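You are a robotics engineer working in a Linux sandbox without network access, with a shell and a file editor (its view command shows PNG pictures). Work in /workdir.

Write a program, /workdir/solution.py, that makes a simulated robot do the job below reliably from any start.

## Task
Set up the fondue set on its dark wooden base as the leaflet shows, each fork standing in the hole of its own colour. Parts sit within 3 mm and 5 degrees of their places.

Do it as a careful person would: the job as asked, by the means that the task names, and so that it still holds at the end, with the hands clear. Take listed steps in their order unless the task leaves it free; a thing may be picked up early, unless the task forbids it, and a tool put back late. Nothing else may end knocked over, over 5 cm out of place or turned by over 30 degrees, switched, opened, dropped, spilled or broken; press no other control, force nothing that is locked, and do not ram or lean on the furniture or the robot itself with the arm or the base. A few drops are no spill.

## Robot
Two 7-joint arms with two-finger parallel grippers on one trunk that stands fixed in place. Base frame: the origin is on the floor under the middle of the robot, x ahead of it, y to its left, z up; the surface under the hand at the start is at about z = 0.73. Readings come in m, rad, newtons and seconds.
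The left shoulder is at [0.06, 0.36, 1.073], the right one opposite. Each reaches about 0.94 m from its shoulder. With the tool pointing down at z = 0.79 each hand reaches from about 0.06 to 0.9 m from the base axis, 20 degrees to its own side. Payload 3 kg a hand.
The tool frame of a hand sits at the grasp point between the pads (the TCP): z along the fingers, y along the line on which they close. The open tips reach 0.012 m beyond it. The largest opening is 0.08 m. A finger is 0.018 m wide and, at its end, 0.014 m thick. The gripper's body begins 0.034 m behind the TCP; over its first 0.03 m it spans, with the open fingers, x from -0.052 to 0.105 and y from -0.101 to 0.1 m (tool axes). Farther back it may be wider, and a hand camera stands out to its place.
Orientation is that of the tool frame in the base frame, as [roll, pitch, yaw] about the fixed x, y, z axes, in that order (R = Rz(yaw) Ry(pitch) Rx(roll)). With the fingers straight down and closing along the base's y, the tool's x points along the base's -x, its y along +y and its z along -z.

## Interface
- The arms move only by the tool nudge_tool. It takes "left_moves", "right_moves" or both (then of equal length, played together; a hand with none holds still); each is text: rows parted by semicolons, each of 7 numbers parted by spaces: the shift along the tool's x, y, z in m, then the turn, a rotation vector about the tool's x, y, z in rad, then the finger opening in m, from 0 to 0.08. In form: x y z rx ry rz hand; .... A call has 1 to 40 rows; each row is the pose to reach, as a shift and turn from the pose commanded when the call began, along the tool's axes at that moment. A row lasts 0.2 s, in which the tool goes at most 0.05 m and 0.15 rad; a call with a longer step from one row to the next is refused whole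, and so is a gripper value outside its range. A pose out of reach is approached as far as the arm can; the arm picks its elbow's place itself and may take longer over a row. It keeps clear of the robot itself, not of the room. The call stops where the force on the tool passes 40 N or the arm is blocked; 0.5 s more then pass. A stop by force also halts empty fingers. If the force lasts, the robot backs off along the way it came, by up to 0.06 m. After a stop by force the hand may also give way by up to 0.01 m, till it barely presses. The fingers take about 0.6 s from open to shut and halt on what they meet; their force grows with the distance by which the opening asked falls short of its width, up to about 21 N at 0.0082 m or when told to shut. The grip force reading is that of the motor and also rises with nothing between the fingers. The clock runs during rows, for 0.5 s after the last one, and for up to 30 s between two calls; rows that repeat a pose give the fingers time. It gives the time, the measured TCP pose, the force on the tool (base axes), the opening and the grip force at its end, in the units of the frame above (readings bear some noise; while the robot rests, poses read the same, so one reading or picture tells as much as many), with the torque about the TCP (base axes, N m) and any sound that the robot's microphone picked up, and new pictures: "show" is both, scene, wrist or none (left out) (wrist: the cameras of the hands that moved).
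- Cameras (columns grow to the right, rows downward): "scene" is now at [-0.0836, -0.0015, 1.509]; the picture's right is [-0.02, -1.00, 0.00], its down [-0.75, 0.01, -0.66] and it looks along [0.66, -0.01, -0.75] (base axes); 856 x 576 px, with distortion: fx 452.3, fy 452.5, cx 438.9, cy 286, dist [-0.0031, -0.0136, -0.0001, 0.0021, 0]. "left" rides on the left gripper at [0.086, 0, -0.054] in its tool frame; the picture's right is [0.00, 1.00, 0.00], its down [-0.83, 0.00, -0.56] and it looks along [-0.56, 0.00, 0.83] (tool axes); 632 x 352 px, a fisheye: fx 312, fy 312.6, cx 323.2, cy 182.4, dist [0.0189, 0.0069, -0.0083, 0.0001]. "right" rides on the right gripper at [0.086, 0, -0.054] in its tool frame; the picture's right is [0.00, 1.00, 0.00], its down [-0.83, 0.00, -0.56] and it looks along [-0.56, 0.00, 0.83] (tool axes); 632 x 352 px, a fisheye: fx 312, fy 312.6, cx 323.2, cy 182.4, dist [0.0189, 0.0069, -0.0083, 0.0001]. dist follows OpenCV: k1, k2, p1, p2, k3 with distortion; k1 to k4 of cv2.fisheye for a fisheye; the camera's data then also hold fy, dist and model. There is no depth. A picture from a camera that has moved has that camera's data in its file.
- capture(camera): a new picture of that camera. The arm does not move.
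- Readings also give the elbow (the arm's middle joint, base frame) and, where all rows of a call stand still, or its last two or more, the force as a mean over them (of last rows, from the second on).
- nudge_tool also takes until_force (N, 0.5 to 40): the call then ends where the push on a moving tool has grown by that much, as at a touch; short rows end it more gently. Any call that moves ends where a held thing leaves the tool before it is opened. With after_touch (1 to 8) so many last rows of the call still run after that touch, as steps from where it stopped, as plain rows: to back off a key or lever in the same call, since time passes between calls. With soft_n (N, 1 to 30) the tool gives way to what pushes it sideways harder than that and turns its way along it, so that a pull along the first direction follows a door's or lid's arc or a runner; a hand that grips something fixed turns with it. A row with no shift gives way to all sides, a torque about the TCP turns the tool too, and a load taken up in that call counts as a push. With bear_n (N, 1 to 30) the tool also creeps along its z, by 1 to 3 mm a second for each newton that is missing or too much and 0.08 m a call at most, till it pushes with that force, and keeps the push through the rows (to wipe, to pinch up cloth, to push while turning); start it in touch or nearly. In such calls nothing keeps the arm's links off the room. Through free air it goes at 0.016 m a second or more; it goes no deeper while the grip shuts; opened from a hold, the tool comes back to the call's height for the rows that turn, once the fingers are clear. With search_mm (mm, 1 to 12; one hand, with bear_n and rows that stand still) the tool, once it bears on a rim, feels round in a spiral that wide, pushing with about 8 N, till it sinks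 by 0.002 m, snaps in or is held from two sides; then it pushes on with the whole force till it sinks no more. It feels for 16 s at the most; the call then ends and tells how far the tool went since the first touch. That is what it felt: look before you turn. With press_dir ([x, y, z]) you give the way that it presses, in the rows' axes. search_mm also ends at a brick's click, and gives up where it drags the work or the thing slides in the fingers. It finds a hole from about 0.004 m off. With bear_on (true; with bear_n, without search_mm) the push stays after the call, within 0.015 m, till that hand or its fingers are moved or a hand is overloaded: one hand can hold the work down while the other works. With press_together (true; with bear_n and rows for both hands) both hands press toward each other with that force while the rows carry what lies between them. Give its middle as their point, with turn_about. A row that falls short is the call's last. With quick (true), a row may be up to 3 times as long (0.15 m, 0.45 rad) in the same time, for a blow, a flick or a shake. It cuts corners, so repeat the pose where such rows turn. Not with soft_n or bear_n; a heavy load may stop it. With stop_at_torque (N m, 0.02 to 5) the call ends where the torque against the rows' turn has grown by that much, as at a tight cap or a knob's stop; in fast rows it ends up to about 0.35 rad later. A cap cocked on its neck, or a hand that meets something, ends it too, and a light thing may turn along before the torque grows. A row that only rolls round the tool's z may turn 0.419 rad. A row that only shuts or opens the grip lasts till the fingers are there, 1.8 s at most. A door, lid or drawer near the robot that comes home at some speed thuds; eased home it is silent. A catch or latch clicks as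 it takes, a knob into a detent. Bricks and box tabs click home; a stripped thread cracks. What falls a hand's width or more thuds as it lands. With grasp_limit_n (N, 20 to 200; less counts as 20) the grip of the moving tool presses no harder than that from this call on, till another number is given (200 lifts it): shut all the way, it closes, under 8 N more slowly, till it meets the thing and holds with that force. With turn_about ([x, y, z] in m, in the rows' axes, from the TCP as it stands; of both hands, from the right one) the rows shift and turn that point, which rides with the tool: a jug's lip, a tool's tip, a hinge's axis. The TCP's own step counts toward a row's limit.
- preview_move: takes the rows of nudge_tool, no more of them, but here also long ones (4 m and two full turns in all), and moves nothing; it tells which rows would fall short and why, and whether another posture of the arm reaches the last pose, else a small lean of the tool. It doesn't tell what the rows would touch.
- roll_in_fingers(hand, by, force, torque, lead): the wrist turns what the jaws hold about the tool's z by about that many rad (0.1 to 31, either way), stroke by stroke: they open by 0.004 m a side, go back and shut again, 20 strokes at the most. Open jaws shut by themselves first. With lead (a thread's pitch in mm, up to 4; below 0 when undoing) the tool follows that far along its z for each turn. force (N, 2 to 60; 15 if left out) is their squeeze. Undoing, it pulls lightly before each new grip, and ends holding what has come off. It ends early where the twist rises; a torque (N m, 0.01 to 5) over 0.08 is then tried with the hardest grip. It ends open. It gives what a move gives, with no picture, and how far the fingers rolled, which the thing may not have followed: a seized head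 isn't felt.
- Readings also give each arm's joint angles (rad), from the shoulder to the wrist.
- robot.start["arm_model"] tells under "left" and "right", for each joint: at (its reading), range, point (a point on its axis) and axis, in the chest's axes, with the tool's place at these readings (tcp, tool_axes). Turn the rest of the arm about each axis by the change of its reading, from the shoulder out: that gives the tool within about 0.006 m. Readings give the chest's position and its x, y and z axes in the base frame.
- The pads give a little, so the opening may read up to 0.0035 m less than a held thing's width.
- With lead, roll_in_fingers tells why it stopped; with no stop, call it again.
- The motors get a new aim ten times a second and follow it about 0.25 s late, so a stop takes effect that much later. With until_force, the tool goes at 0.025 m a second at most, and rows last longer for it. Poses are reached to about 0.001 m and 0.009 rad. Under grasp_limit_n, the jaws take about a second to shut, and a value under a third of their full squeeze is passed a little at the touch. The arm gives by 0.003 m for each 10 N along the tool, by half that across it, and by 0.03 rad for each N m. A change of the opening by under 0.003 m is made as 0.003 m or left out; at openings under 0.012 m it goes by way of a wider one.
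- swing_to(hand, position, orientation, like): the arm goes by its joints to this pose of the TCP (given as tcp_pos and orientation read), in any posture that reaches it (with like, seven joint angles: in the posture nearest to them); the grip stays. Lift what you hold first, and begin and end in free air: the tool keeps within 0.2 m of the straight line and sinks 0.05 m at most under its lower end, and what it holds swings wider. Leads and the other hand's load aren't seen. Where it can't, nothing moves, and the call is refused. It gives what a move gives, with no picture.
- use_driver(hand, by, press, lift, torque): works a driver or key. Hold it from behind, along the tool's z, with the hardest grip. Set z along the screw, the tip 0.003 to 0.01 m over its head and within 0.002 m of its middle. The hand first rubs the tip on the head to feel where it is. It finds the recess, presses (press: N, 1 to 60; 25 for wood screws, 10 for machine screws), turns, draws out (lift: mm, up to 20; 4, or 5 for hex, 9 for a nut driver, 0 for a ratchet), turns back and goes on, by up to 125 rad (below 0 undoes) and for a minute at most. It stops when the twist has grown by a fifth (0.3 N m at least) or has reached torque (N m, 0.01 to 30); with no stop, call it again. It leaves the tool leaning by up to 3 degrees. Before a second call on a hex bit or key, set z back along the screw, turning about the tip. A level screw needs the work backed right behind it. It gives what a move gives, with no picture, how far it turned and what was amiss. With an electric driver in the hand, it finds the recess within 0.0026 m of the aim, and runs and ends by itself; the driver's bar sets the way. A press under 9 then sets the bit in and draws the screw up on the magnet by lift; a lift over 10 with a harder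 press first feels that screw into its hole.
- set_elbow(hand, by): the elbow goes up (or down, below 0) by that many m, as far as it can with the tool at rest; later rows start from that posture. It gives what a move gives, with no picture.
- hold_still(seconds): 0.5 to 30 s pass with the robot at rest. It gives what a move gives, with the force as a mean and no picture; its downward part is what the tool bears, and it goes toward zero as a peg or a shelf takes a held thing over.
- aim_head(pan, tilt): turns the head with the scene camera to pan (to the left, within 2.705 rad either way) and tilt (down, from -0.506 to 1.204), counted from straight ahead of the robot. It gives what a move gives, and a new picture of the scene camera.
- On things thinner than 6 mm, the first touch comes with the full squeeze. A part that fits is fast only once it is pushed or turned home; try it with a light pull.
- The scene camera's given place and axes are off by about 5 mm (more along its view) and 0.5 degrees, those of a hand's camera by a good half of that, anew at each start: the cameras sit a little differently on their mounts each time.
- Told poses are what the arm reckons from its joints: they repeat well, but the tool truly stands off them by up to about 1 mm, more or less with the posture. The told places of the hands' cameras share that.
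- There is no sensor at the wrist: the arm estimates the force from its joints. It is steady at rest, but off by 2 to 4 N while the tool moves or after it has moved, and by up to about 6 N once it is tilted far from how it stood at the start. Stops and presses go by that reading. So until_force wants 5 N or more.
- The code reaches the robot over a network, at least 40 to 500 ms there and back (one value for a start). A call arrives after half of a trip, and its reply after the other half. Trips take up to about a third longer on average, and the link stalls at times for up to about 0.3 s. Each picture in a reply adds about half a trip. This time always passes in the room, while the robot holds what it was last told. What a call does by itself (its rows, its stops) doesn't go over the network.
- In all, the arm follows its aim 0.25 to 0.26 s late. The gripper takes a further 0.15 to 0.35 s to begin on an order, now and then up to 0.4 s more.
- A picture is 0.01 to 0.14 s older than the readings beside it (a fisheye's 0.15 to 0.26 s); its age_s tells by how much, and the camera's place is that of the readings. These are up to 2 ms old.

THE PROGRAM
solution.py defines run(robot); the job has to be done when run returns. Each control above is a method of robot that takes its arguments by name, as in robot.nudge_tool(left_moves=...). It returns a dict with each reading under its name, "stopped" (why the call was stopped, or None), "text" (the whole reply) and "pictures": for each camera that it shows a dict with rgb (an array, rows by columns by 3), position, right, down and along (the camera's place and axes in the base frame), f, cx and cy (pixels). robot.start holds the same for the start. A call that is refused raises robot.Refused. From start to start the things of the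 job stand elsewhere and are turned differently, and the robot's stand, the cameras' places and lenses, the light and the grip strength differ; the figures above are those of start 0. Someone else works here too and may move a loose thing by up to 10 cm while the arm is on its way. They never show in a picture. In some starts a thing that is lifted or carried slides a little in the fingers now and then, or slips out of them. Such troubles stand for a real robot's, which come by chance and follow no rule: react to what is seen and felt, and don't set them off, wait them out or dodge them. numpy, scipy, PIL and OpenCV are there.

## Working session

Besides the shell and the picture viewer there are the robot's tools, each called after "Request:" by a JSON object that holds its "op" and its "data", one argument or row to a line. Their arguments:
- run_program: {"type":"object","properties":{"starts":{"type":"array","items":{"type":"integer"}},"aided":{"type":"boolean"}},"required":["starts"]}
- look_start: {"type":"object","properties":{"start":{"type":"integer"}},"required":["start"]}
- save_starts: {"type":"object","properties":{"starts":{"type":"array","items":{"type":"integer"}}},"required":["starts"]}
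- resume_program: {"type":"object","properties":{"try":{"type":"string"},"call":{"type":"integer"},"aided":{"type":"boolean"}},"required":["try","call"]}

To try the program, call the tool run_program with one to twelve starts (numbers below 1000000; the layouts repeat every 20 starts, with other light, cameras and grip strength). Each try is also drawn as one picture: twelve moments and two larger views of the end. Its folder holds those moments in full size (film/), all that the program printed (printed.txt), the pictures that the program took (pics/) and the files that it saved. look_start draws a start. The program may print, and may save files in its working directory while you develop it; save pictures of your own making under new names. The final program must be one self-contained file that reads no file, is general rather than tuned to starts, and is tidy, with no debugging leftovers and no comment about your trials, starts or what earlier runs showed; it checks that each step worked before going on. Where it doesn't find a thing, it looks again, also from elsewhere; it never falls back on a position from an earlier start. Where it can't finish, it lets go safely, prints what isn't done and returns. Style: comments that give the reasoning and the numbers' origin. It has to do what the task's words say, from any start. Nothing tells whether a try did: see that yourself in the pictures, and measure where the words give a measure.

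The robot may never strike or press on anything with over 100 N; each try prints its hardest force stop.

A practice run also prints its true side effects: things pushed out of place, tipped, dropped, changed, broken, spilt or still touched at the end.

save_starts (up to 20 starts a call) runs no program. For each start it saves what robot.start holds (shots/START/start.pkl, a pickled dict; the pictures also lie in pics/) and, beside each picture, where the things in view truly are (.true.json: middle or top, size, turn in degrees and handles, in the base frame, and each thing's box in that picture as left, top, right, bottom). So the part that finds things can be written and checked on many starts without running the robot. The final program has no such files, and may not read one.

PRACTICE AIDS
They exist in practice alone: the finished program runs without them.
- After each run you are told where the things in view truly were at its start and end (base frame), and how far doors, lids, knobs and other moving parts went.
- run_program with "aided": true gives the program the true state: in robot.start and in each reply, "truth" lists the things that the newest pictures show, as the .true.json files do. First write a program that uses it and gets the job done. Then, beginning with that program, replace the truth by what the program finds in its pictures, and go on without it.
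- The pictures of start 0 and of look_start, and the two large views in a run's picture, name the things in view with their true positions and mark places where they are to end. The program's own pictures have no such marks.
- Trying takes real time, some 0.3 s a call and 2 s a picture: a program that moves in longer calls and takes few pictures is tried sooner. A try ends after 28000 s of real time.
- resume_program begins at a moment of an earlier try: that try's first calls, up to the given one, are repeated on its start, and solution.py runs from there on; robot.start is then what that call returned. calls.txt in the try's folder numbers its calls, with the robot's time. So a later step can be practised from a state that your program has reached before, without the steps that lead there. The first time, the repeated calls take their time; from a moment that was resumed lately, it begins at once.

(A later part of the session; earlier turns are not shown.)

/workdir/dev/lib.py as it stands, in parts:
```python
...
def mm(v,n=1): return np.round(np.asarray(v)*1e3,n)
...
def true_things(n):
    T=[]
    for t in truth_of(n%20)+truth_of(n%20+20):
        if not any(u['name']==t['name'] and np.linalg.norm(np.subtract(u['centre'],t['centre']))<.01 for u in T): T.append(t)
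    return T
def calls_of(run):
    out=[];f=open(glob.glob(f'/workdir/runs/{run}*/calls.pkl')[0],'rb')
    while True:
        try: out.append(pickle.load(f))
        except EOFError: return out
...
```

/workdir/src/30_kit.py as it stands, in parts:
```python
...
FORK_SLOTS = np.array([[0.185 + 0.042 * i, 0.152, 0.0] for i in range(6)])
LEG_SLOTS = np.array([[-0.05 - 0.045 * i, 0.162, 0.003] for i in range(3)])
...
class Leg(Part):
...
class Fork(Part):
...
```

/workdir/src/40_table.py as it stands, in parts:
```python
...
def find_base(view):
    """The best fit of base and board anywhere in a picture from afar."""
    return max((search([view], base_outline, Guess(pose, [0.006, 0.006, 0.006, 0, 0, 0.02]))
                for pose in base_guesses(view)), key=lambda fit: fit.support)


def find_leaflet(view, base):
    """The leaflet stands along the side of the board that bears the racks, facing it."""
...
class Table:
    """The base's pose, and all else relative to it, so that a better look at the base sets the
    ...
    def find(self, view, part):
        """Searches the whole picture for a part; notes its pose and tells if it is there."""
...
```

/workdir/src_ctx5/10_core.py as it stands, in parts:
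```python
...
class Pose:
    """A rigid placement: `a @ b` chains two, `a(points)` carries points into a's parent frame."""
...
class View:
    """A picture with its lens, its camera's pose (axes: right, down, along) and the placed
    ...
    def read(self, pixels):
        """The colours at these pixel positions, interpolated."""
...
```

```bash
cd /workdir; cat src/60_job.py; cat dev/harness.py dev/build.sh dev/show.sh
```

```text
# ---------------------------------------------------------------------------------------------
# The job
# ---------------------------------------------------------------------------------------------

PARK = np.array([0.42, 0.62, 1.12])     # beside the head camera's picture, and over everything
HEAD_AIMS = ((0.0, 0.85), (0.45, 0.85), (-0.45, 0.85), (0.0, 0.6), (0.0, 1.1))      # pan, tilt
# Spots on and round the board, a little closer together than a hand camera sees from 0.3 m.
LOOKOUTS = grid((0.5, 0.25), (0.25, 0.25), (0, 1)).reshape(-1, 3) + (0, 0.1, 0)
ATTEMPTS = 7
LEAST_SCORE = 0.15              # a grip with less of the ample room is worth moving forks for
# How a part may hang off its last known pose in the tool frame: gripped as it was, or after
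# sliding down between the pads and swinging about the line on which they close.
IN_FINGERS = (0.002, 0.001, 0.0015, 0.025, 0.04, 0.03)
SLID = (0.002, 0.001, 0.003, 0.025, 0.08, 0.03)
SLIDE_ROOM = 0.03               # about the pads' length: the most that a part can slide and stay


class Job:
    def __init__(self, robot):
        self.robot = robot
        self.arms = [Arm(robot, side) for side in ("left", "right")]
        self.table = None
        self.head_error = Pose()
        self.base_seen_by = None
        self.steps = []
        self.aside = {}                 # forks that are stood out of the way, with their slots

    # Getting about

    def park(self, arm):
        side = -arm.mirror
        goal = Pose(PARK * (1, side, 1), tool_turn(0.6 * side))
        if np.linalg.norm(arm.pose.p - goal.p) > 0.03:
            # Until the table has been seen, all is taken as full up to the parking height.
            heights = self.table.heights() if self.table else HeightMap(PARK[2] - 0.03)
            arm.run(plan_route(arm, heights, goal))

    def travel(self, arm, goal, load=None):
        """Takes a hand to `goal`, with the other one out of its way, and gives its view there."""
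        for other in self.arms:
            if other is not arm:
                self.park(other)
        arm.run(plan_route(arm, self.table.heights(), goal, load) + [goal] * 2, show=True)
        return arm.view()

    # Looking

    def head_view(self, aim=None):
        for arm in self.arms:
            self.park(arm)
        if aim:
            self.robot.aim_head(pan=aim[0], tilt=aim[1])
            self.robot.hold_still(seconds=0.5)
        view = View(self.robot.capture(camera="scene")["pictures"]["scene"])
        view.pose = view.pose @ self.head_error
        return view

    def hand_view(self, place, distance, arms=None):
        """A hand camera's view of a place given in the base's frame."""
        table = self.table
        return self.travel(*plan_viewpoint(arms or self.arms, table.heights(), table.base(place), distance))

    def survey(self):
        """Finds the base and all parts, turning the head if the base doesn't show."""
        for arm in self.arms:
            arm.calibrate()
            self.park(arm)
            arm.calibrate()
        for aim in (None, *HEAD_AIMS):
            view = self.head_view(aim)
            fit = find_base(view)
            if fit.support > 0.52 and self.take_stock(view, fit.pose):
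                return
        raise Trouble("the base was not found")

    def take_stock(self, view, base):
        """Notes what the head camera shows; tells whether a close look confirms the base."""
        table = self.table = Table(base, find_leaflet(view, base))
        # The racks are fixed to the board. Each rod is looked at before it is taken.
        table.parts = [Leg(Pose(slot)) for slot in LEG_SLOTS] + [Fork(Pose(slot)) for slot in FORK_SLOTS]
        for kind in (Crown, Ring, Collar, Pot, Cup):
            table.parts.append(kind())
            table.find(view, table.parts[-1])
        table.note_clutter(view)
        close = self.hand_view(BLOCK_TOP * Z, 0.25).behind(table.screens(FIXTURES))
        fit = search([close], base_marks, Guess(base, BASE_FROM_AFAR))
        if fit.support > 0.5:
            self.head_error = view.pose.inv() @ fit.pose @ base.inv() @ view.pose
            table.base = fit.pose
        return fit.support > 0.5

    def refit_base(self, view):
        """Sets the base where this view shows it. What is then measured against it in the same
        view is free of the errors of that arm and camera."""
        table = self.table
        guess = Guess(upright(table.base.p, table.base.yaw), BASE_FROM_NEAR)
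        fit = search([view.behind(table.screens(FIXTURES))], base_marks, guess)
        if fit.support > 0.5 and fit.in_view > 0.08:
            table.base, self.base_seen_by = fit.pose, view.arm

    def inspect(self, view, part):
        """Measures a part in a close view; tells whether it is there."""
        if part.seat and np.linalg.norm(part.pose.p - part.seat.p) < 0.02:
            self.refit_base(view)
        fit = self.table.measure(view, part, part.pose)
        part.lost = fit is None
        if fit:
            part.pose = self.table.base.inv() @ fit.pose
        return not part.lost

    def seek(self, part):
        """Looks for a lost part where it was last, from the head, and then all round there."""
        last = part.pose(part.middle) if part.pose else np.mean(BOARD, 0)
        spots = sorted(LOOKOUTS, key=lambda spot: np.linalg.norm(spot - last))
        for spot in [last, None, *spots]:
            try:
                view = self.head_view() if spot is None else self.hand_view(spot, 0.3)
            except Trouble:
                continue
            if self.table.find(view, part):
                return
        raise Trouble(f"the {part.name} was not found")

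    def review(self, parts):
        """Looks at parts that should be in their seats, and measures those that are in sight."""
        if parts:
            view = self.hand_view(np.mean([part.seat(part.middle) for part in parts], 0), 0.3)
            for part in parts:
                self.inspect(view, part)

    def assign_forks(self):
        """Gives each fork the hole whose paint is nearest to its handle's hue."""
        table, forks = self.table, self.table.of(Fork)
        view = self.hand_view(FORK_SLOTS.mean(0) + 0.06 * Z, 0.3)
        for fork in forks:
            for distance in (0.2, 0.25, None):
                if self.inspect(view, fork):
                    colour = fork.colour_in(view.behind(table.screens(fork)), table.base @ fork.pose)
                    if colour is not None:
                        fork.tint = tint_of(colour)
                        break
                if distance is None:
                    raise Trouble("a fork is not in its rack")
                view = self.hand_view(fork.pose(0.06 * Z), distance)
        view = self.hand_view(BLOCK_TOP * Z, 0.25)
        self.refit_base(view)
        paints = []
        for hole in FORK_HOLES:
            ring = ring_points(0.0095, BLOCK_TOP, 24, hole)
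            colours = view.behind(table.screens()).colours(table.base(ring))
            if len(colours) < 8:
                colours = self.hand_view(hole, 0.2).colours(table.base(ring))
            paints.append(tint_of(np.median(colours, 0)))
        _, holes = linear_sum_assignment([[fork.tint @ paint for paint in paints] for fork in forks],
                                         maximize=True)
        for fork, hole in zip(forks, holes):
            fork.seat = Pose(FORK_HOLES[hole] - fork.sink * Z)

    # Handling

    def plan(self, part, without=()):
        """The transfer of a part toward its seat, as if the parts `without` were not there. A rod
        may be stood in its rack or beside its seat on the way, for another grip to take it on."""
        table = self.table
        stages = [table.base @ pose for pose in table.vacant(part)
                  if pose.p[2] < DECK / 4 or abs(pose.p[0] - part.seat.p[0]) < 0.001]
        return plan_transfer(self.arms, table.heights(part, *without), part, table.base @ part.pose,
                             table.base @ part.aim, stages)

    def stand(self, fork, socket):
        """Takes a fork to a socket that is not its seat."""
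        seat, fork.seat = fork.seat, socket
        try:
            self.assemble([fork])
        finally:
            fork.seat, fork.tries, fork.allowed = seat, 0, AIMED_MISFIT

    def make_room(self, part):
        """Where the tall forks keep the wrist from a round part, stands the nearest ones in the
        base for a while. Tells whether it did."""
        table = self.table
        forks = sorted((fork for fork in table.of(Fork) if part.circles and fork not in self.aside),
                       key=lambda fork: np.linalg.norm(fork.pose.p - part.pose.p))[:3]
        count = next((n for n in range(1, len(forks) + 1) if self.plan(part, forks[:n]).score > 0.3), 0)
        for fork in forks[:count]:
            # Not in its own hole, as that step comes later; and far from the part, yet near by.
            holes = [pose for pose in table.vacant(fork)
                     if pose.p[2] > DECK / 4 and np.linalg.norm(pose.p - fork.seat.p) > 0.01]
            self.aside[fork] = Pose(min(FORK_SLOTS, key=lambda slot: np.linalg.norm(slot - fork.pose.p)))
            self.stand(fork, max(holes, key=lambda pose: np.linalg.norm(pose.p - part.pose.p)
                                 - 0.9 * np.linalg.norm(pose.p - fork.pose.p)))
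        return count > 0

    def approach(self, part):
        """Brings a hand over a part, where the close view confirms the planned grip."""
        table, looked = self.table, False
        for _ in range(8):
            if part.lost:
                self.seek(part)
            pose, plan = table.base @ part.pose, self.plan(part)
            if plan.score < LEAST_SCORE and self.make_room(part):
                looked = False
                continue
            if plan.score <= 0:
                raise Trouble(f"no grip on the {part.name} has room and reach")
            arm, goal = plan.arm, stand_off(part, pose, pose @ plan.grip)[-1]
            off = arm.pose.inv() @ goal
            if looked and np.linalg.norm(off.p) < 0.02 and np.linalg.norm(rotvec(off.R)) < 0.2:
                return plan
            if isinstance(part, Collar) and arm is not self.base_seen_by and not looked:
                # In the hand it will hide the base, so this arm measures that beforehand.
                self.refit_base(self.hand_view(0.1 * Z, 0.3, [arm]))
            arm.set_opening(part.opening)
            looked = self.inspect(self.travel(arm, goal), part)
        raise Trouble(f"the {part.name} is not where it seemed to be")

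    def pick(self, arm, part, grip):
        """Takes a part, lifts it clear and makes sure that it hangs well."""
        pose = self.table.base @ part.pose
        tool = pose @ grip
        clear, over = stand_off(part, pose, tool)
        if arm.run(straight([arm.pose, over, clear, tool], 0.004), until_force=8):
            raise Trouble(f"the fingers met something on the way down to the {part.name}")
        arm.set_opening(0.0)
        if not arm.holds(part):
            raise Trouble(f"the fingers closed on {arm.width * 1000:.1f} mm, not on the {part.name}")
        gripped = part.in_hand = arm.pose.inv() @ pose
        part.pose = None
        arm.glide(arm.pose.shifted((part.sink + SLIDE_ROOM) * Z), 0.008, show=True)
        self.see_held(arm, arm.view(), part)
        if np.linalg.norm(part.in_hand.inv().p - gripped.inv().p) > 0.008:
            raise Trouble(f"the {part.name} has slid too far in the fingers to be carried")

    def see_held(self, arm, view, part):
        """Notes where a held part truly hangs. If the picture doesn't tell, the last pose stands:
        every move toward a seat stops at a touch anyway."""
        if not arm.holds(part):
            raise Trouble(f"the {part.name} slipped out")
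        view, pose = view.behind(self.table.screens()), arm.pose @ part.in_hand
        best = search([view], part.outline, Guess(pose, IN_FINGERS, arm.pose))
        # A slide is believed only where it fits clearly better.
        bar = best.merit + 0.05
        for slide in np.arange(0, part.height - part.in_hand.inv().p[2] + 0.008, 0.007):
            fit = search([view], part.outline, Guess(pose.shifted(-slide * Z), SLID, arm.pose))
            if fit.merit > bar and part.shows(view, fit):
                best, bar = fit, fit.merit
        if part.shows(view, best):
            part.in_hand = arm.pose.inv() @ best.pose

    def line_up(self, arm, part, target):
        """Lowers a held part to 4 mm over its place, steering by pictures that show both. Gives
        the tool pose that takes out the last bit of error."""
        for step in range(5):
            view = arm.view()
            self.see_held(arm, view, part)
            pose = arm.pose @ part.in_hand
            self.refit_base(view.behind([(pose, part)]))
            wanted = (self.table.base @ target).shifted((part.sink + (0.004 if step else 0.009)) * Z)
            if not part.period:
                wanted.R = swing(pose.axis, wanted.axis) @ pose.R
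            # The wrist sticks and then jumps by 0.01 rad, so turns under that only add noise.
            square = np.linalg.norm(rotvec(wanted.R.T @ pose.R)) < (0.01 if step < 2 else 0.02)
            if square:
                wanted.R = pose.R
            miss = (wanted.p - pose.p) * (1, 1, 0)
            if np.linalg.norm(miss) < 0.0015:
                wanted.p -= 0.3 * miss          # small shifts come out a third too long
            goal = wanted @ part.in_hand.inv()
            if step == 4 or step > 1 and square and np.linalg.norm(miss) < 0.0006:
                return goal
            # Always arriving from above keeps the joints' play on the same side.
            rows = straight([arm.pose, goal.shifted(0.003 * Z), goal], 0.003)
            if arm.run(rows + [goal] * 2, show=True, until_force=8):
                self.back_off(arm, part, target)
        return arm.pose

    def gap(self, arm, part, target):
        """How far a held part is over a pose in the base's frame."""
        return (arm.pose @ part.in_hand).p[2] - self.table.base(target.p)[2]

    def back_off(self, arm, part, target):
        """After a touch above the rim, which tells that the part hangs lower than it seemed to."""
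        low = max(self.gap(arm, part, target) - part.sink, 0)
        part.in_hand = part.in_hand.shifted(-low * arm.pose.R[2])
        arm.glide(arm.pose.shifted(0.012 * Z), 0.005, show=True)

    def insert(self, arm, part, target):
        """Carries a part to a pose in the base's frame and lowers it till it bears there."""
        over = (self.table.base @ target).shifted((part.sink + SLIDE_ROOM) * Z)
        self.travel(arm, over @ part.in_hand.inv(),
                    part.in_hand(part.skin) - (SLIDE_ROOM - AMPLE_UNDER_WAY[1]) * arm.pose.R[2])
        for feel in (False, False, True):
            hover = self.line_up(arm, part, target)
            bottom = hover.shifted(-(part.sink + 0.012) * Z)
            if not arm.run(straight([arm.pose, hover.shifted(-0.0015 * Z), bottom], 0.0015),
                           until_force=6):
                arm.glide(hover.shifted(0.01 * Z), 0.005)
                raise Trouble(f"nothing is there to bear the {part.name}")
            if feel and self.gap(arm, part, target) > part.sink / 2:
                arm.run([arm.pose] * 5, bear_n=10, search_mm=4, press_dir=list(-arm.pose.R[2]))
                arm.glide(arm.pose.shifted(0.002 * Z))
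            if self.gap(arm, part, target) < part.sink / 2 + 0.001 * feel:
                arm.glide(arm.pose.shifted(0.001 * Z))      # eases the push before letting go
                part.pose = target
                return
            self.back_off(arm, part, target)
        raise Trouble(f"the {part.name} does not go in")

    def let_go(self, arm, part):
        """Opens and draws back; what still hangs in the fingers is first lowered till it bears."""
        if arm.holds(part) and part.pose is None:
            arm.glide(arm.pose.shifted((self.table.base.p[2] - arm.pose.p[2]) * Z), 0.003, until_force=6)
        arm.set_opening(part.opening)
        arm.glide(arm.pose.shifted(STAND_OFF * Z), 0.01, show=True)

    def carry(self, part):
        """One try at taking a part to its seat; a part that won't go there is put back."""
        plan = self.approach(part)
        if part.misfit < part.allowed:
            return
        arm, source, target = plan.arm, part.pose, self.table.base.inv() @ plan.target
        try:
            self.pick(arm, part, plan.grip)
            self.insert(arm, part, target)
        except Trouble:
            if part.pose is None and arm.holds(part):
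                self.insert(arm, part, source)
            raise
        finally:
            hand = self.table.base.inv()(arm.pose.p)
            try:
                self.let_go(arm, part)
            finally:
                part.lost = True
                part.pose = part.pose or min((source, target), key=lambda pose: np.linalg.norm(pose.p - hand))
            self.inspect(arm.view(), part)

    # The leaflet's steps

    def lay_out_steps(self):
        """Gives each part its seat, and lists them in the leaflet's order."""
        table = self.table
        (cup,), (crown,), (ring,), (pot,), (collar,) = map(table.of, (Cup, Crown, Ring, Pot, Collar))
        legs = table.of(Leg)
        for part, z in ((cup, 0.0097), (crown, 0.0395), (ring, 0.0894), (pot, 0.0922), (collar, 0.1645)):
            part.seat = Pose(z * Z)
        for leg, hole in zip(legs, LEG_HOLES[::-1]):
            leg.seat = Pose(hole - leg.sink * Z)
        crown.rests_on, ring.rests_on, pot.rests_on, collar.rests_on = [cup], legs, [ring], [pot]
        self.assign_forks()
        # Block by block; in each the far hole first, as a nearer fork would hide it from the hand.
        forks = sorted(table.of(Fork), key=lambda fork: (fork.seat.p[0], -table.base(fork.seat.p * Y)[0]))
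        self.steps = [cup, crown, *legs, ring, pot, collar, *forks]

    def assemble(self, steps):
        """Works on the first of these parts that is not in its seat until there is none."""
        while True:
            part = next((part for part in steps if part.misfit > part.allowed), None)
            if part is None:
                return
            if part.tries == ATTEMPTS:
                raise Trouble(f"the {part.name} did not get to its place")
            part.tries += 1
            try:
                self.carry(part)
            except Trouble as trouble:
                print(f"{part.name}: {trouble}")
                self.review(part.rests_on)
            # A third of the tolerance is kept in hand, until a part has passed or had three tries.
            if part.misfit < part.allowed or part.tries == 3:
                part.allowed = 1.0
            while self.aside and part.circles and part.misfit < part.allowed:
                self.stand(*self.aside.popitem())

    def work(self):
        self.survey()
        for part in self.table.parts:
            if part.lost:
                self.seek(part)
        self.lay_out_steps()
        self.assemble(self.steps)
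        # A last look at what stands in the open, and at putting right what has moved since.
        forks = self.steps[-6:]
        for parts in (forks[:3], forks[3:], self.table.of(Collar)):
            self.review(parts)
        self.assemble(self.steps)


def run(robot):
    job = Job(robot)
    try:
        job.work()
    except Trouble as trouble:
        left = [part.name for part in job.steps if part.misfit > 1] or ["all parts"]
        print(f"Not done: {trouble}. Not in place: {', '.join(left)}.")
    for arm in job.arms:
        try:
            job.park(arm)
        except Trouble as trouble:
            print(f"The {arm.side} arm did not get clear: {trouble}")


# ======================= DEV HARNESS (not part of the final program) =======================
import pickle, time, traceback, json, os
np.set_printoptions(suppress=True, linewidth=220)
_NAMES={'burner cup':Cup,'burner crown':Crown,'stand leg':Leg,'pot ring':Ring,'cheese pot':Pot,'splash collar':Collar,'fondue fork':Fork}
def _mm(v,n=1): return np.round(np.asarray(v,float)*1e3,n)
class _Proxy:
    def __init__(s,robot): s.r=robot; s.start=robot.start; s.Refused=robot.Refused; s.n=0; s.log=[]; s.truth=robot.start.get('truth'); s.f=open('calls.pkl','wb'); pickle.dump(('start',{},robot.start),s.f)
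    def __getattr__(s,name):
        def call(**k):
            s.n+=1; r=getattr(s.r,name)(**k); pickle.dump((name,k,r),s.f); s.f.flush()
            if r.get('truth'): s.truth=r['truth']
            s.last=r
            side='left' if 'left_moves' in k else 'right' if 'right_moves' in k else None
            if side:
                o={a:b for a,b in k.items() if 'moves' not in a and a!='press_dir'}
                extra=r['text'] if (r['stopped'] and 'as much as was asked' not in r['stopped']) or 'search_mm' in k or 'out of reach' in r['text'] or 'hear' in r['text'] or 'sound' in r['text'] else ''
                print('   #%d t%.0f %s rows %d %s -> p %s F %s w %.1f %s %s'%(s.n,r['clock'],side[0].upper(),k[side+'_moves'].count(';')+1,o,_mm(r[side+'_tcp_pos']),np.round(r[side+'_contact_force'],1),r[side+'_gripper_width']*1e3,'TOUCH' if r['stopped'] else '',extra[:420].replace('\n',' | ')),flush=True)
            else: print('   #%d %s %s'%(s.n,name,k),flush=True)
            return r
        return call
_P=None;_J=None;_V=[]
def _kind_of(outline): return getattr(outline,'__self__',None)
_search=search
_Q=[None]
def _log(fit,v,k,guess,tag=''):
    name=k.name if k else 'base'; g=guess.at(np.zeros(6)); t=''
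    if k and _P.truth:
        c=fit.pose(k.middle); T=[u for u in _P.truth if _NAMES.get(u['name']) is type(k)]
        if T: u=min(T,key=lambda u:np.linalg.norm(c-u['centre'])); t='| vs truth %s tilt %.1f yaw %.1f'%(_mm(c-u['centre']),u['tilt'],u['yaw'])
    if k and k.period and k.circles: a,b=k.marks_found(v,fit.pose); tag+=' marks %.2f/%d'%(a/max(b,1),b)
    if k and not k.shows(v,fit): tag+=' NOSHOW'
    print('      fit[%d] %s sup %.2f view %.2f p %s d %s tilt %.1f yaw %.1f%s %s'%(len(_V),name,fit.support,fit.in_view,_mm(fit.pose.p),_mm(fit.pose.p-g.p),np.degrees(fit.pose.tilt),np.degrees(fit.pose.yaw),tag,t),flush=True)
    _V.append(0); pickle.dump(dict(call=_P.n,name=name,tint=getattr(k,'tint',None),support=fit.support,pose=(fit.pose.p,fit.pose.R),guess=(g.p,g.R),sigma=guess.sigma,frame=(guess.frame.p,guess.frame.R),cam=(v.pose.p,v.pose.R),screens=[(p.p,p.R,so.tubes,so.boxes) for p,so in v.screens]),_FF); _FF.flush()
def search(views,outline,guess):
    fit=_search(views,outline,guess); v=views[0]; k=_kind_of(outline)
    if v.fisheye and (k or outline is base_marks):
        if _Q[0] is not None: _Q[0].append((fit,v,k,guess))
        else: _log(fit,v,k,guess)
    return fit
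_fr=fit_round
def fit_round(view,part,pose,*a):
    _Q[0]=[]
    try: fit=_fr(view,part,pose,*a)
    finally: _Q[0]=None
    if view.fisheye: _log(fit,view,part,Guess(pose,np.ones(6)))
    return fit
_sh=Job.see_held
def _see(s,arm,view,part):
    _Q[0]=q=[]
    try: _sh(s,arm,view,part)
    finally: _Q[0]=None
    pose=arm.pose@part.in_hand; i=int(np.argmin([np.linalg.norm(f[0].pose.p-pose.p) for f in q])); f=q[i]
    _log(f[0],f[1],part,q[0][3],' held%d tcp %s'%(i,_mm(part.in_hand.inv().p)))
Job.see_held=_see
_plan=plan_transfer
def plan_transfer(*a,**k):
    pl=_plan(*a,**k); print('   plan %s %s score %.2f lean %.0f target %s'%(a[2].name,pl.arm.side,pl.score,np.degrees(np.arccos(-pl.grip.axis[2])),_mm((_J.table.base.inv()@pl.target).p,0))); return pl
def _trace(name):
    f=getattr(Job,name)
    def g(s,*a,**k):
        print('%s %s'%(name.upper(),' '.join(x.name for x in a if isinstance(x,Part))),flush=True); r=f(s,*a,**k)
        if name in('carry',):
            p=[x for x in a if isinstance(x,Part)][0]
            if p.pose is not None and p.seat is not None: o=p.seat.inv()@p.pose; print('   => %s off %s tilt %.1f yaw %.1f misfit %s'%(p.name,_mm(o(p.middle)-p.middle),np.degrees(o.tilt),np.degrees(o.yaw),round(p.misfit,2)))
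        return r
    setattr(Job,name,g)
for _n in('survey','seek','assign_forks','pick','insert','carry','review','stand'):
    if hasattr(Job,_n): _trace(_n)
_init=Job.__init__
def _i(s,r):
    global _J; _J=s; _init(s,r)
Job.__init__=_i
_cal=Arm.calibrate
def _c(s): _cal(s); print('   calib',s.side,'%.2f'%s.mount_support,_mm(s.mount_error.p),np.round(rotvec(s.mount_error.R),4))
Arm.calibrate=_c
_T=[]
def _ti(s,*a): Exception.__init__(s,*a); _T.append('#%d %s'%(_P.n,str(a[0])[:70]))
Trouble.__init__=_ti
_run=run
def run(robot):
    global _P,_FF
    import sys; out=sys.stdout; sys.stdout=open('log.txt','w')
    _P=_Proxy(robot); _FF=open('fits.pkl','wb'); t=time.time(); tb=''
    try: _run(_P)
    except Exception: tb=traceback.format_exc(); print(tb)
    print('END calls %d real %.0f s cpu %.0f s'%(_P.n,time.time()-t,time.process_time()))
    sys.stdout.close(); sys.stdout=out
    print(tb[-700:],'TROUBLES',_T,'misfits',' '.join('%s%.1f'%(p.name[:2],p.misfit) for p in _J.steps),[l for l in open('log.txt') if l.startswith('Not done')])
#!/bin/bash
# build.sh [final] : concatenates src (+ harness unless final) into solution.py
cd /workdir; cat src/*.py > solution.py; [ "$1" = final ] || cat dev/harness.py >> solution.py
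python -m py_compile solution.py && wc -l solution.py
#!/bin/bash
# show.sh RUN FROM TO : log between call numbers, without good base fits
awk -v a=$2 -v b=$3 '/^   #[0-9]+/{n=substr($1,2)+0} n>=a && n<=b' $(ls /workdir/runs/$1*/log.txt 2>/dev/null || ls /workdir/runs/$1*/printed.txt) | grep -v "base sup 0.[789]\|base sup 1.00" | grep -v "^ *$" | cut -c1-${4:-175}
```

```bash
cd /workdir; cat dev/lib.py dev/v.py dev/t_plan.py; ls runs/014_start19; dev/show.sh 014_start19 84 100 | head -80
```

```text
import pickle,sys,glob,json,time
from PIL import Image,ImageDraw
for f in sorted(glob.glob('/workdir/src/*.py')): exec(compile(open(f).read(),f,'exec'))
CUP,CROWN,LEG,RING,POT,COLLAR,FORK=Cup(),Crown(),Leg(),Ring(),Pot(),Collar(),Fork()
np.set_printoptions(suppress=True,linewidth=200)
def mm(v,n=1): return np.round(np.asarray(v)*1e3,n)
def matched(v,outline,pose,reach=2):
    e,n,_=edges_in_sight(v,outline,pose); P=v.project(pose(e.points)); f,w=match_edges(v,P,n,e.contrast,reach); return e,P,n,f,w
def overlay(v,items,size=600,pad=12,box=None):
    M=[matched(v,o,p) for o,p in items]; U=np.concatenate([m[1] for m in M]) if M else []
    if box is None:
        lo,hi=(U.min(0)-pad,U.max(0)+pad) if len(U) else (np.zeros(2),np.array(v.rgb.shape[1::-1])); c=(lo+hi)/2; h=(hi-lo).max()/2; box=[int(c[0]-h),int(c[1]-h),int(c[0]-h)+int(2*h),int(c[1]-h)+int(2*h)]
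    k=size/(box[2]-box[0]); im=Image.fromarray(v.rgb.astype(np.uint8)).crop(box).resize((size,int(k*(box[3]-box[1]))),Image.BICUBIC); D=ImageDraw.Draw(im)
    r=1.3 if k>1.5 else .6
    for e,P,n,f,w in M:
        for u,o in zip(P,(w>0.3)&(np.abs(np.sum((f-P)*n,1))<1)): x,y=(u+.5-box[:2])*k; D.ellipse((x-r,y-r,x+r,y+r),fill=(0,255,0) if o else (255,0,255))
    return im.rotate(180) if v.fisheye else im
def sheet(ims,cols,out='/tmp/a.png',tags=None):
    w=max(i.width for i in ims);h=max(i.height for i in ims); W=Image.new('RGB',(w*cols,h*-(-len(ims)//cols)))
    for k,i in enumerate(ims):
        if tags: ImageDraw.Draw(i).text((3,3),str(tags[k]),fill=(255,255,0))
        W.paste(i,((k%cols)*w,(k//cols)*h))
    W.save(out)
class FakeRobot:
    def __init__(s,start): s.start=start; s.Refused=KeyError
def start_of(n): return pickle.load(open(f'/workdir/shots/{n}/start.pkl','rb'))
def truth_of(n):
    T=[]
    for c in ['scene','left','right']:
        for t in json.load(open(f'/workdir/shots/{n}/pics/000_{c}.true.json'))['things']:
            if not any(u['name']==t['name'] and u['centre']==t['centre'] for u in T): T.append(t)
    return T
NAMES={'burner cup':CUP,'burner crown':CROWN,'stand leg':LEG,'pot ring':RING,'cheese pot':POT,'splash collar':COLLAR,'fondue fork':FORK}
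def piece_fit(obs,kind,fixed=()):
    """obs: (view,pose). Joint fit of a radial and axial offset per outline piece, poses free."""
    rows=[];n=len(kind.edges(Z)); J=[];r=[];W=[];cnt=np.zeros(n)
    for oi,(v,pose) in enumerate(obs):
        eye=pose.inv()(v.pose.p)
        for pi,pc in enumerate(kind.edges(eye)):
            pc=pc.only(~kind.hides(pc.points,eye)); e,P,nn,f,w=matched(v,lambda _:pc,pose,3)
            if not len(P): continue
            d=np.sum((f-P)*nn,1); j=np.zeros((len(P),2*n+6*len(obs))); s=lambda q:np.sum((v.project(q)-P)*nn,1)/1e-5
            j[:,2*pi]=s(pose(e.points+1e-5*unit(e.outward*[1,1,0]))); j[:,2*pi+1]=s(pose(e.points+1e-5*Z))
            for a in range(6): j[:,2*n+6*oi+a]=s(pose.stepped(1e-5*np.eye(6)[a])(e.points))
            J.append(j);r.append(d);W.append(w);cnt[pi]+=len(d); rows+= [pi]*len(d)
    J=np.concatenate(J);r=np.concatenate(r);W=np.concatenate(W);rows=np.array(rows); x=np.zeros(J.shape[1])
    sg=np.r_[np.full(2*n,.002),np.tile([.003,.003,.003,.05,.05,.05],len(obs))]; sg[list(fixed)]=1e-6
    for sc in (2,1.5,1,.7,.5,.5):
        w=W/(1+((r-J@x)/sc)**2)**2; x=np.linalg.solve(J.T@(w[:,None]*J)+np.diag(sg**-2.),J.T@(w*r))
    for pi in range(n): m=rows==pi; print('   piece',pi,'out %+.2f z %+.2f'%tuple(x[2*pi:2*pi+2]*1e3),'n',m.sum(),'sup %.2f'%np.mean(W[m]*(np.abs(r-J@x)[m]<1)),'mad %.2f'%np.median(np.abs(r-J@x)[m]))
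def true_base(n):
    T=truth_of(n%20)+truth_of(n%20+20); b=[t for t in T if t['name']=='pot ring'][0]
    return upright([*b['centre'][:2],0.739],np.radians(b['yaw']))@Pose([0.33,0.018,0])
def true_things(n):
    T=[]
    for t in truth_of(n%20)+truth_of(n%20+20):
        if not any(u['name']==t['name'] and np.linalg.norm(np.subtract(u['centre'],t['centre']))<.01 for u in T): T.append(t)
    return T
def calls_of(run):
    out=[];f=open(glob.glob(f'/workdir/runs/{run}*/calls.pkl')[0],'rb')
    while True:
        try: out.append(pickle.load(f))
        except EOFError: return out
def fits_of(run):
    out=[];f=open(glob.glob(f'/workdir/runs/{run}*/fits.pkl')[0],'rb')
    while True:
        try: out.append(pickle.load(f))
        except EOFError: return out
def pose_of(r,s): return Pose(r[s+'_tcp_pos'],Rotation.from_euler('xyz',r[s+'_orientation']).as_matrix())
def view_of(C,f):
    r=C[f['call']][2]; cam=Pose(*f['cam']); pic=min((p for k,p in r['pictures'].items()),key=lambda p:np.linalg.norm(p['position']-cam.p)); v=View(pic); v.pose=cam
    v.screens=[(Pose(p,R),Solid(t,b)) for p,R,t,b in f['screens']]; return v
KINDS={k.name:k for k in NAMES.values()}
def part_of(f):
    k=type(KINDS[f['name']])()
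    if f.get('tint') is not None: k.tint=f['tint']
    return k
def outline_of(f): return base_marks if f['name']=='base' else part_of(f).outline
def guess_of(f): return Guess(Pose(*f['guess']),f['sigma'],Pose(*f['frame']))
import sys
exec(open('/workdir/dev/lib.py').read())
run=sys.argv[1]; idx=eval(sys.argv[2]); C=calls_of(run); F=fits_of(run)
ims=[]
for i in idx:
    f=F[i]; v=view_of(C,f); ims.append(overlay(v,[(outline_of(f),Pose(*f['pose']))],size=int(sys.argv[3]) if len(sys.argv)>3 else 632,box=[0,0,632,352] if len(sys.argv)<=4 else None))
sheet(ims,int(sys.argv[4]) if len(sys.argv)>4 else 2,tags=idx)
exec(open('/workdir/dev/lib.py').read())
def world(n):
    B=true_base(n); T=Table(B,B@upright([-.2,.327,-.009],np.pi))
    for t in true_things(n):
        k=NAMES.get(t['name'])
        if k and k.circles:
            R=rot(np.radians(t['yaw'])*Z)
            if t['tilt']>3: R=rot(B.R[:,0]*np.radians(t['tilt'])*(-1 if B.inv()(t['centre'])[1]>0.1 else 1))@R
            T.parts.append(type(k)(B.inv()@Pose(np.array(t['centre'])-R[:,2]*k.height/2,R)))
    T.parts+=[Leg(Pose(p)) for p in LEG_SLOTS]+[Fork(Pose(p)) for p in FORK_SLOTS]
    return T
if __name__=='__main__':
  for n in eval(sys.argv[1]):
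    T=world(n); st=start_of(n); arms=[Arm(FakeRobot(st),s) for s in('left','right')]; F=T.of(Fork); out=[]; t0=time.time()
    steps=[(T.of(Cup)[0],(0,0,.01)),(T.of(Crown)[0],(0,0,.04))]+[(l,(*h[:2],.012)) for l,h in zip(T.of(Leg),LEG_HOLES[::-1])]+[(T.of(Ring)[0],(0,0,.09)),(T.of(Pot)[0],(0,0,.094)),(T.of(Collar)[0],(0,0,.168))]
    steps+=[(F[f],(*FORK_HOLES[h,:2],.015)) for f,h in (((4,2),(1,1),(5,0),(0,5),(3,4),(2,3)) if n!=4 else ((5,0),(1,1),(4,2),(2,3),(3,4),(0,5)))]
    for part,seat in steps:
        k=part; seat=Pose(seat)
        for again in range(3):
            H=T.heights(part)
            stages=[T.base@Pose(p) for p in [*FORK_SLOTS,*(FORK_HOLES[:3]-.03*Z)] if all(np.linalg.norm(f.pose.p-p)>.01 for f in F)] if isinstance(k,Fork) else []
            pl=plan_transfer(arms,H,k,T.base@part.pose,T.base@seat,stages)
            if pl.score<=0: out.append(k.name+' NONE'); part.pose=seat; break
            pl.arm.pose=(T.base@part.pose@pl.grip).shifted(Z*(k.sink+.01)); pl.arm.width=k.grip_width
            try:
                r=plan_route(pl.arm,H,(pl.target@pl.grip).shifted(Z*(k.sink+.016)),pl.grip.inv()(k.skin)); p,R=stack(r); top=(r[np.argmax(p[:,2])]@pl.grip.inv()).p[2]-.739
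            except Trouble: top=9
            part.pose=T.base.inv()@pl.target; done=np.linalg.norm(part.pose.p-seat.p)<.001
            out.append('%s%s %s%.1f/%.0f/%.0f'%(k.name[:3],'' if done else '*',pl.arm.side[0].upper(),pl.score,np.degrees(np.arccos(-pl.grip.axis[2])),top*100))
            if done: break
    print(n,mm(T.base.p[:2],0),' '.join(out),'%.0fs'%(time.time()-t0),flush=True)
calls.pkl
calls.txt
film
film.png
fits.pkl
log.txt
pics
printed.txt
solution.py
   #84 t295 R rows 16 {'show': 'wrist'} -> p [525.9  84.9 978.4] F [-2.1 -1.9 -1.1] w 8.2  
      fit[78] fork sup 0.92 view 1.00 p [526.2  85.2 802.9] d [ 1.1  0.2 -0.4] tilt 0.2 yaw 90.2 held0 tcp [ -0.1  -0.8 175.4] | vs truth [ 1.9  0.2 -0.1] tilt 0.0 yaw 90.0
   #85 t298 R rows 9 {'until_force': 8, 'show': 'wrist'} -> p [526.1  84.1 959.3] F [-2.5 -0.1  0. ] w 8.2  
      fit[80] fork sup 0.92 view 1.00 p [525.3  84.7 783.7] d [-1.3  0.2 -0.1] tilt 0.2 yaw 90.2 held0 tcp [ -0.1  -0.8 175.6] | vs truth [ 1.6  0.6 -0.3] tilt 0.0 yaw 90.0
   #86 t300 R rows 4 {'until_force': 8, 'show': 'wrist'} -> p [527.1  84.2 953.3] F [-0.1 -0.4 -2.4] w 8.2  
      fit[82] fork sup 0.91 view 1.00 p [526.1  84.8 777.6] d [-0.2  0.  -0.1] tilt 0.4 yaw 90.2 held0 tcp [ -0.1  -0.6 175.6] | vs truth [ 0.7  0.7 -0.4] tilt 0.0 yaw 90.0
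   #87 t308 R rows 32 {'until_force': 6} -> p [527.8  85.3 914.1] F [-2.  -1.  -0.7] w 8.2 TOUCH 
   #88 t308 R rows 1 {} -> p [527.7  85.2 914.8] F [-1.7 -0.6 -0.8] w 8.2  
   #89 t310 R rows 3 {} -> p [527.7  85.2 914.8] F [-1.7 -0.6 -0.6] w 17.9  
   #90 t312 R rows 9 {'show': 'wrist'} -> p [527.3  84.4 984.7] F [-0.8 -0.4 -1. ] w 17.9  
      fit[85] fork sup 0.99 view 0.77 p [526.3  85.3 738.7] d [-0.1  0.2 -0.1] tilt 0.2 yaw 90.0 | vs truth [ 1.2  0.5 -0.3] tilt 0.0 yaw 90.0
   => fork off [ 0.5  0.2 -0.1] tilt 0.2 yaw 0.0 misfit 0.17
CARRY crown
   plan crown left score -4.61 lean 30 target [ 0.  0. 39.]
   plan crown left score -4.61 lean 30 target [ 0.  0. 39.]
   plan crown left score -4.61 lean 30 target [ 0.  0. 39.]
   plan crown left score -4.61 lean 30 target [ 0.  0. 39.]
crown: no grip on the crown has room and reach
REVIEW 
   #91 t317 R rows 11 {'show': 'wrist'} -> p [ 598.2 -121.5  960.9] F [-3.1 -0.6 -0.2] w 17.9  
      fit[87] cup sup 0.89 view 1.00 p [677.5 -99.1 748.4] d [ 0.1  0.3 -1.8] tilt 1.7 yaw -15.0 | vs truth [ 1.1 -0.1 -0.6] tilt 0.0 yaw 81.0
CARRY crown
   plan crown left score -3.65 lean 30 target [ 0.  0. 39.]
   plan crown left score -3.65 lean 30 target [ 0.  0. 39.]
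   plan crown left score -3.65 lean 30 target [ 0.  0. 39.]
   plan crown left score -3.65 lean 30 target [ 0.  0. 39.]
crown: no grip on the crown has room and reach
REVIEW 
   #92 t319 R rows 3 {'show': 'wrist'} -> p [ 597.1 -121.2  960.7] F [-1.5 -1.1 -0.9] w 17.9  
      fit[89] cup sup 0.86 view 1.00 p [677.9 -98.7 747.4] d [ 1.1  0.3 -1. ] tilt 1.1 yaw -15.0 | vs truth [ 1.2  0.3 -1.6] tilt 0.0 yaw 81.0
CARRY crown
   plan crown left score -21.98 lean 30 target [ 1. -1. 39.]
   plan crown left score -21.98 lean 30 target [ 1. -1. 39.]
   plan crown left score -4.61 lean 30 target [ 1. -1. 39.]
   plan crown left score -4.61 lean 30 target [ 1. -1. 39.]
crown: no grip on the crown has room and reach
REVIEW 
   #93 t321 R rows 3 {'show': 'wrist'} -> p [ 597.1 -121.3  961.6] F [-2.  -1.3 -0.5] w 17.9  
      fit[91] cup sup 0.85 view 1.00 p [679.2 -98.9 747. ] d [ 0.4  0.1 -0.4] tilt 1.1 yaw -15.0 | vs truth [ 2.6  0.1 -2. ] tilt 0.0 yaw 81.0
CARRY crown
   plan crown left score -3.65 lean 30 target [ 1. -1. 39.]
   plan crown left score -3.65 lean 30 target [ 1. -1. 39.]
   plan crown left score -3.65 lean 30 target [ 1. -1. 39.]
   plan crown left score -3.65 lean 30 target [ 1. -1. 39.]
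crown: no grip on the crown has room and reach
REVIEW 
   #94 t324 R rows 3 {'show': 'wrist'} -> p [ 597.  -121.2  961.5] F [-1.5 -2.1 -2. ] w 17.9  
      fit[93] cup sup 0.87 view 1.00 p [679.1 -98.9 747. ] d [-0.2  0.  -0. ] tilt 1.2 yaw -15.0 | vs truth [ 2.5  0.  -2. ] tilt 0.0 yaw 81.0
CARRY crown
   plan crown left score -4.61 lean 30 target [ 1. -1. 39.]
   plan crown left score -4.61 lean 30 target [ 1. -1. 39.]
   plan crown left score -4.61 lean 30 target [ 1. -1. 39.]
   plan crown left score -4.61 lean 30 target [ 1. -1. 39.]
crown: no grip on the crown has room and reach
REVIEW 
   #95 t326 R rows 3 {'show': 'wrist'} -> p [ 597.2 -121.4  960.6] F [-0.7 -1.6 -1. ] w 17.9  
      fit[95] cup sup 0.86 view 1.00 p [679.1 -99.  746.9] d [ 0.2 -0.1 -0.1] tilt 1.0 yaw -15.0 | vs truth [ 2.4  0.  -2.1] tilt 0.0 yaw 81.0
CARRY crown
   plan crown left score -3.65 lean 30 target [ 1. -1. 40.]
   plan crown left score -3.65 lean 30 target [ 1. -1. 40.]
   plan crown left score -3.65 lean 30 target [ 1. -1. 40.]
   plan crown left score -3.65 lean 30 target [ 1. -1. 40.]
crown: no grip on the crown has room and reach
REVIEW 
   #96 t329 R rows 3 {'show': 'wrist'} -> p [ 598.3 -121.3  961.6] F [-1.  -0.6 -1. ] w 17.9  
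      fit[97] cup sup 0.83 view 1.00 p [679.1 -98.9 747. ] d [-0.2 -0.1  0.1] tilt 1.3 yaw -15.0 | vs truth [ 2.5  0.1 -2. ] tilt 0.0 yaw 81.0
CARRY crown
   plan crown left score -3.65 lean 30 target [ 1. -1. 39.]
   plan crown left score -3.65 lean 30 target [ 1. -1. 39.]
   plan crown left score -3.65 lean 30 target [ 1. -1. 39.]
   plan crown left score -3.65 lean 30 target [ 1. -1. 39.]
crown: no grip on the crown has room and reach
REVIEW 
   #97 t331 R rows 3 {'show': 'wrist'} -> p [ 597.5 -121.6  961.7] F [-1.3 -0.4 -2. ] w 17.9  
      fit[99] cup sup 0.87 view 1.00 p [678.8 -98.8 746.9] d [-0.1  0.1  0. ] tilt 1.3 yaw -15.0 | vs truth [ 2.2  0.2 -2.1] tilt 0.0 yaw 81.0
Not done: the crown did not get to its place. Not in place: crown, leg, leg, leg, ring, pot, collar, fork, fork, fork, fork, fork, fork.
   #98 t337 R rows 23 {} -> p [ 418.3 -619.7 1121.4] F [-1.7 -0.7 -1.4] w 17.9  
END calls 98 real 431 s cpu 57 s
```

```bash
cd /workdir; grep -n "plan crown\|crown" runs/014_start19/log.txt | head -30; sed -n 1,45p runs/014_start19/log.txt | cut -c1-170
```

```text
236:CARRY crown
237:   plan crown left score -4.61 lean 30 target [ 0.  0. 39.]
238:   plan crown left score -4.61 lean 30 target [ 0.  0. 39.]
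239:   plan crown left score -4.61 lean 30 target [ 0.  0. 39.]
240:   plan crown left score -4.61 lean 30 target [ 0.  0. 39.]
241:crown: no grip on the crown has room and reach
246:CARRY crown
247:   plan crown left score -3.65 lean 30 target [ 0.  0. 39.]
248:   plan crown left score -3.65 lean 30 target [ 0.  0. 39.]
249:   plan crown left score -3.65 lean 30 target [ 0.  0. 39.]
250:   plan crown left score -3.65 lean 30 target [ 0.  0. 39.]
251:crown: no grip on the crown has room and reach
256:CARRY crown
257:   plan crown left score -21.98 lean 30 target [ 1. -1. 39.]
258:   plan crown left score -21.98 lean 30 target [ 1. -1. 39.]
259:   plan crown left score -4.61 lean 30 target [ 1. -1. 39.]
260:   plan crown left score -4.61 lean 30 target [ 1. -1. 39.]
261:crown: no grip on the crown has room and reach
266:CARRY crown
267:   plan crown left score -3.65 lean 30 target [ 1. -1. 39.]
268:   plan crown left score -3.65 lean 30 target [ 1. -1. 39.]
269:   plan crown left score -3.65 lean 30 target [ 1. -1. 39.]
270:   plan crown left score -3.65 lean 30 target [ 1. -1. 39.]
271:crown: no grip on the crown has room and reach
276:CARRY crown
277:   plan crown left score -4.61 lean 30 target [ 1. -1. 39.]
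278:   plan crown left score -4.61 lean 30 target [ 1. -1. 39.]
279:   plan crown left score -4.61 lean 30 target [ 1. -1. 39.]
280:   plan crown left score -4.61 lean 30 target [ 1. -1. 39.]
281:crown: no grip on the crown has room and reach
SURVEY 
   calib left 0.94 [1.  0.6 2. ] [ 0.0003 -0.0004 -0.0003]
   #1 t4 L rows 17 {} -> p [ 421.2  620.  1119.7] F [-0.5 -0.3 -1.5] w 80.0  
   #2 capture {'camera': 'left'}
   calib left 0.94 [1.  0.6 2. ] [ 0.0003 -0.0004 -0.0003]
   calib right 0.77 [-1.8 -1.5 -1.3] [ 0.0004 -0.0008 -0.0016]
   #3 t10 R rows 25 {} -> p [ 418.4 -620.4 1120.7] F [-0.5 -0.5 -1.4] w 80.0  
   #4 capture {'camera': 'right'}
   calib right 0.89 [-1.8 -1.7 -1.2] [-0.0001 -0.0011 -0.0014]
   #5 capture {'camera': 'scene'}
   #6 t32 R rows 25 {'show': 'wrist'} -> p [ 642.4 -131.4  935.2] F [ 0.8 -1.2 -2. ] w 80.0  
      fit[0] base sup 0.98 view 1.00 p [ 677.8 -100.   738.9] d [-11.9   4.1  -0.8] tilt 0.0 yaw 90.0 
SEEK cup
   #7 t35 R rows 6 {'show': 'wrist'} -> p [ 544.1 -141.3  928.9] F [ 0.8  0.9 -0.6] w 80.0  
      fit[1] cup sup 0.31 view 1.00 p [532.  -77.1 738.6] d [-3.   2.9 -0.3] tilt 6.1 yaw 0.0 NOSHOW | vs truth [ -52.7 -181.7   -0.5] tilt 0.0 yaw 97.0
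      fit[2] cup sup 0.66 view 0.77 p [587.2 102.2 740.1] d [ 2.2 -0.3  1.2] tilt 2.8 yaw -0.0 | vs truth [ 0.9 -3.   1.1] tilt 0.0 yaw 97.0
      fit[3] cup sup 0.35 view 0.19 p [641.9  94.4 740. ] d [ 1.9 -0.6  1.1] tilt 1.0 yaw -0.0 NOSHOW | vs truth [ 55.8 -11.3   1. ] tilt 0.0 yaw 97.0
      fit[4] cup sup 0.37 view 0.18 p [ 793.  -167.3  739.8] d [0.5 0.2 0.9] tilt 0.8 yaw -0.0 NOSHOW | vs truth [ 207.2 -273.4    0.8] tilt 0.0 yaw 97.0
      fit[5] cup sup 0.23 view 1.00 p [567.7  66.4 740.1] d [2.7 1.4 1.1] tilt 2.5 yaw 0.0 NOSHOW | vs truth [-17.8 -40.2   1.1] tilt 0.0 yaw 97.0
      fit[6] cup sup 0.29 view 0.83 p [ 954.4 -259.1  737.9] d [-0.6  5.9 -1.1] tilt 1.7 yaw 0.0 NOSHOW | vs truth [ 368.8 -365.4   -1.1] tilt 0.0 yaw 97.0
ASSIGN_FORKS 
   #8 t39 R rows 14 {'show': 'wrist'} -> p [468.7 132.  992.7] F [-1.3 -1.   0. ] w 80.0  
      fit[7] fork sup 0.93 view 0.78 p [527.   85.2 738.9] d [ 1.2  0.2 -0. ] tilt 0.3 yaw 90.0 | vs truth [ 1.5  0.1 -0.1] tilt 0.0 yaw 90.0
      fit[8] fork sup 0.82 view 0.78 p [526.4 127.2 738.9] d [ 0.6  0.2 -0. ] tilt 0.1 yaw 90.0 | vs truth [ 1.2  0.2 -0.1] tilt 0.0 yaw 90.0
      fit[9] fork sup 0.94 view 0.78 p [526.9 169.4 738.9] d [ 1.1  0.4 -0. ] tilt 0.3 yaw 90.1 | vs truth [ 1.4  0.3 -0.1] tilt 0.0 yaw 90.0
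      fit[10] fork sup 0.79 view 0.78 p [526.8 211.2 739. ] d [1.1 0.2 0. ] tilt 0.2 yaw 90.1 | vs truth [ 1.5  0.2 -0. ] tilt 0.0 yaw 90.0
      fit[11] fork sup 0.70 view 0.77 p [526.2 252.1 738.9] d [ 0.4 -0.9 -0.1] tilt 0.3 yaw 90.0 | vs truth [ 0.7 -0.9 -0.1] tilt 0.0 yaw 90.0
      fit[12] fork sup 0.76 view 0.78 p [526.  294.  738.9] d [ 0.2 -0.9 -0.1] tilt 0.2 yaw 89.9 | vs truth [ 0.7 -0.9 -0.1] tilt 0.0 yaw 90.0
   #9 t44 R rows 14 {'show': 'wrist'} -> p [ 624.2 -114.3  936.7] F [-1.2 -0.4 -1.5] w 80.0  
      fit[13] base sup 0.99 view 1.00 p [677.9 -99.4 739.5] d [0.1 0.6 0.6] tilt 0.0 yaw 90.1 
CARRY cup
   plan cup left score 0.01 lean 15 target [ 0.  0. 10.]
   plan cup right score 0.15 lean 8 target [ 0.  0. 10.]
   plan cup right score 0.26 lean 8 target [ 0.  0. 10.]
   plan cup right score 0.33 lean 0 target [ 0.  0. 10.]
STAND fork
CARRY fork
   plan fork right score 0.66 lean 0 target [-127.   50.   10.]
   #10 t48 R rows 3 {} -> p [ 624.1 -114.2  936.9] F [-1.3 -0.3 -1.5] w 17.5  
   #11 t51 R rows 12 {'show': 'wrist'} -> p [527.1  85.7 984.4] F [-1.1 -2.6 -0.3] w 17.5  
      fit[14] fork sup 0.92 view 0.77 p [527.2  85.2 739.4] d [ 0.3 -0.5 -0. ] tilt 0.5 yaw 90.0 | vs truth [1.3 0.2 0.4] tilt 0.0 yaw 90.0
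   plan fork right score 0.64 lean 0 target [-127.   50.   10.]
PICK fork
   #12 t56 R rows 19 {'until_force': 8} -> p [524.7  85.1 914.6] F [-0.6  0.7 -1. ] w 17.5  
   #13 t57 R rows 3 {} -> p [524.7  85.1 914.6] F [-0.5  0.6 -0.8] w 8.2  
```

```bash
cd /workdir; cat > /tmp/r19.py <<'E'
exec(open('/workdir/dev/lib.py').read())
C=calls_of('014_start19')
v=View(C[5][2]['pictures']['scene'])
f=find_base(v); print(f.support,mm(f.pose.p))
T=Table(f.pose,find_leaflet(v,f.pose)); print('leaflet',mm(T.leaflet.p))
T.parts=[Leg(Pose(s)) for s in LEG_SLOTS]+[Fork(Pose(s)) for s in FORK_SLOTS]
for k in (Crown,Ring,Collar,Pot,Cup):
    T.parts.append(k()); ok=T.find(v,T.parts[-1]); p=T.parts[-1]
    print(p.name,ok,mm((T.base@p.pose).p) if ok else '', np.degrees(p.pose.tilt) if ok else '')
Image.fromarray(v.rgb.astype(np.uint8)).save('/tmp/a.png')
for t in true_things(19): print(t['name'],t['centre'])
E
python /tmp/r19.py
```

```text
0.7921678200586428 [ 689.7 -104.1  739.8]
leaflet [-197.   326.6   -9. ]
crown True [564.5 102.4 740.7] 1.3799713551368102
ring True [ 714.1 -436.4  746.2] 0.7635522542098193
collar True [ 553.5 -356.   739.7] 0.14743496411052534
pot True [663.9 257.4 738.7] 1.7338194609180766
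cup False  
burner cup [0.586, 0.106, 0.757]
burner crown [0.543, -0.064, 0.751]
stand leg [0.515, -0.15, 0.786]
stand leg [0.515, -0.195, 0.786]
stand leg [0.515, -0.24, 0.786]
pot ring [0.695, -0.43, 0.751]
cheese pot [0.652, 0.262, 0.779]
splash collar [0.537, -0.35, 0.751]
fondue fork [0.525, 0.253, 0.836]
fondue fork [0.525, 0.127, 0.836]
fondue fork [0.525, 0.295, 0.836]
fondue fork [0.525, 0.085, 0.836]
fondue fork [0.525, 0.211, 0.836]
fondue fork [0.525, 0.169, 0.836]
fondue parts board [0.615, -0.1, 0.749]
fondue base [0.677, -0.1, 0.761]
fondue leaflet [0.35, -0.3, 0.863]
```

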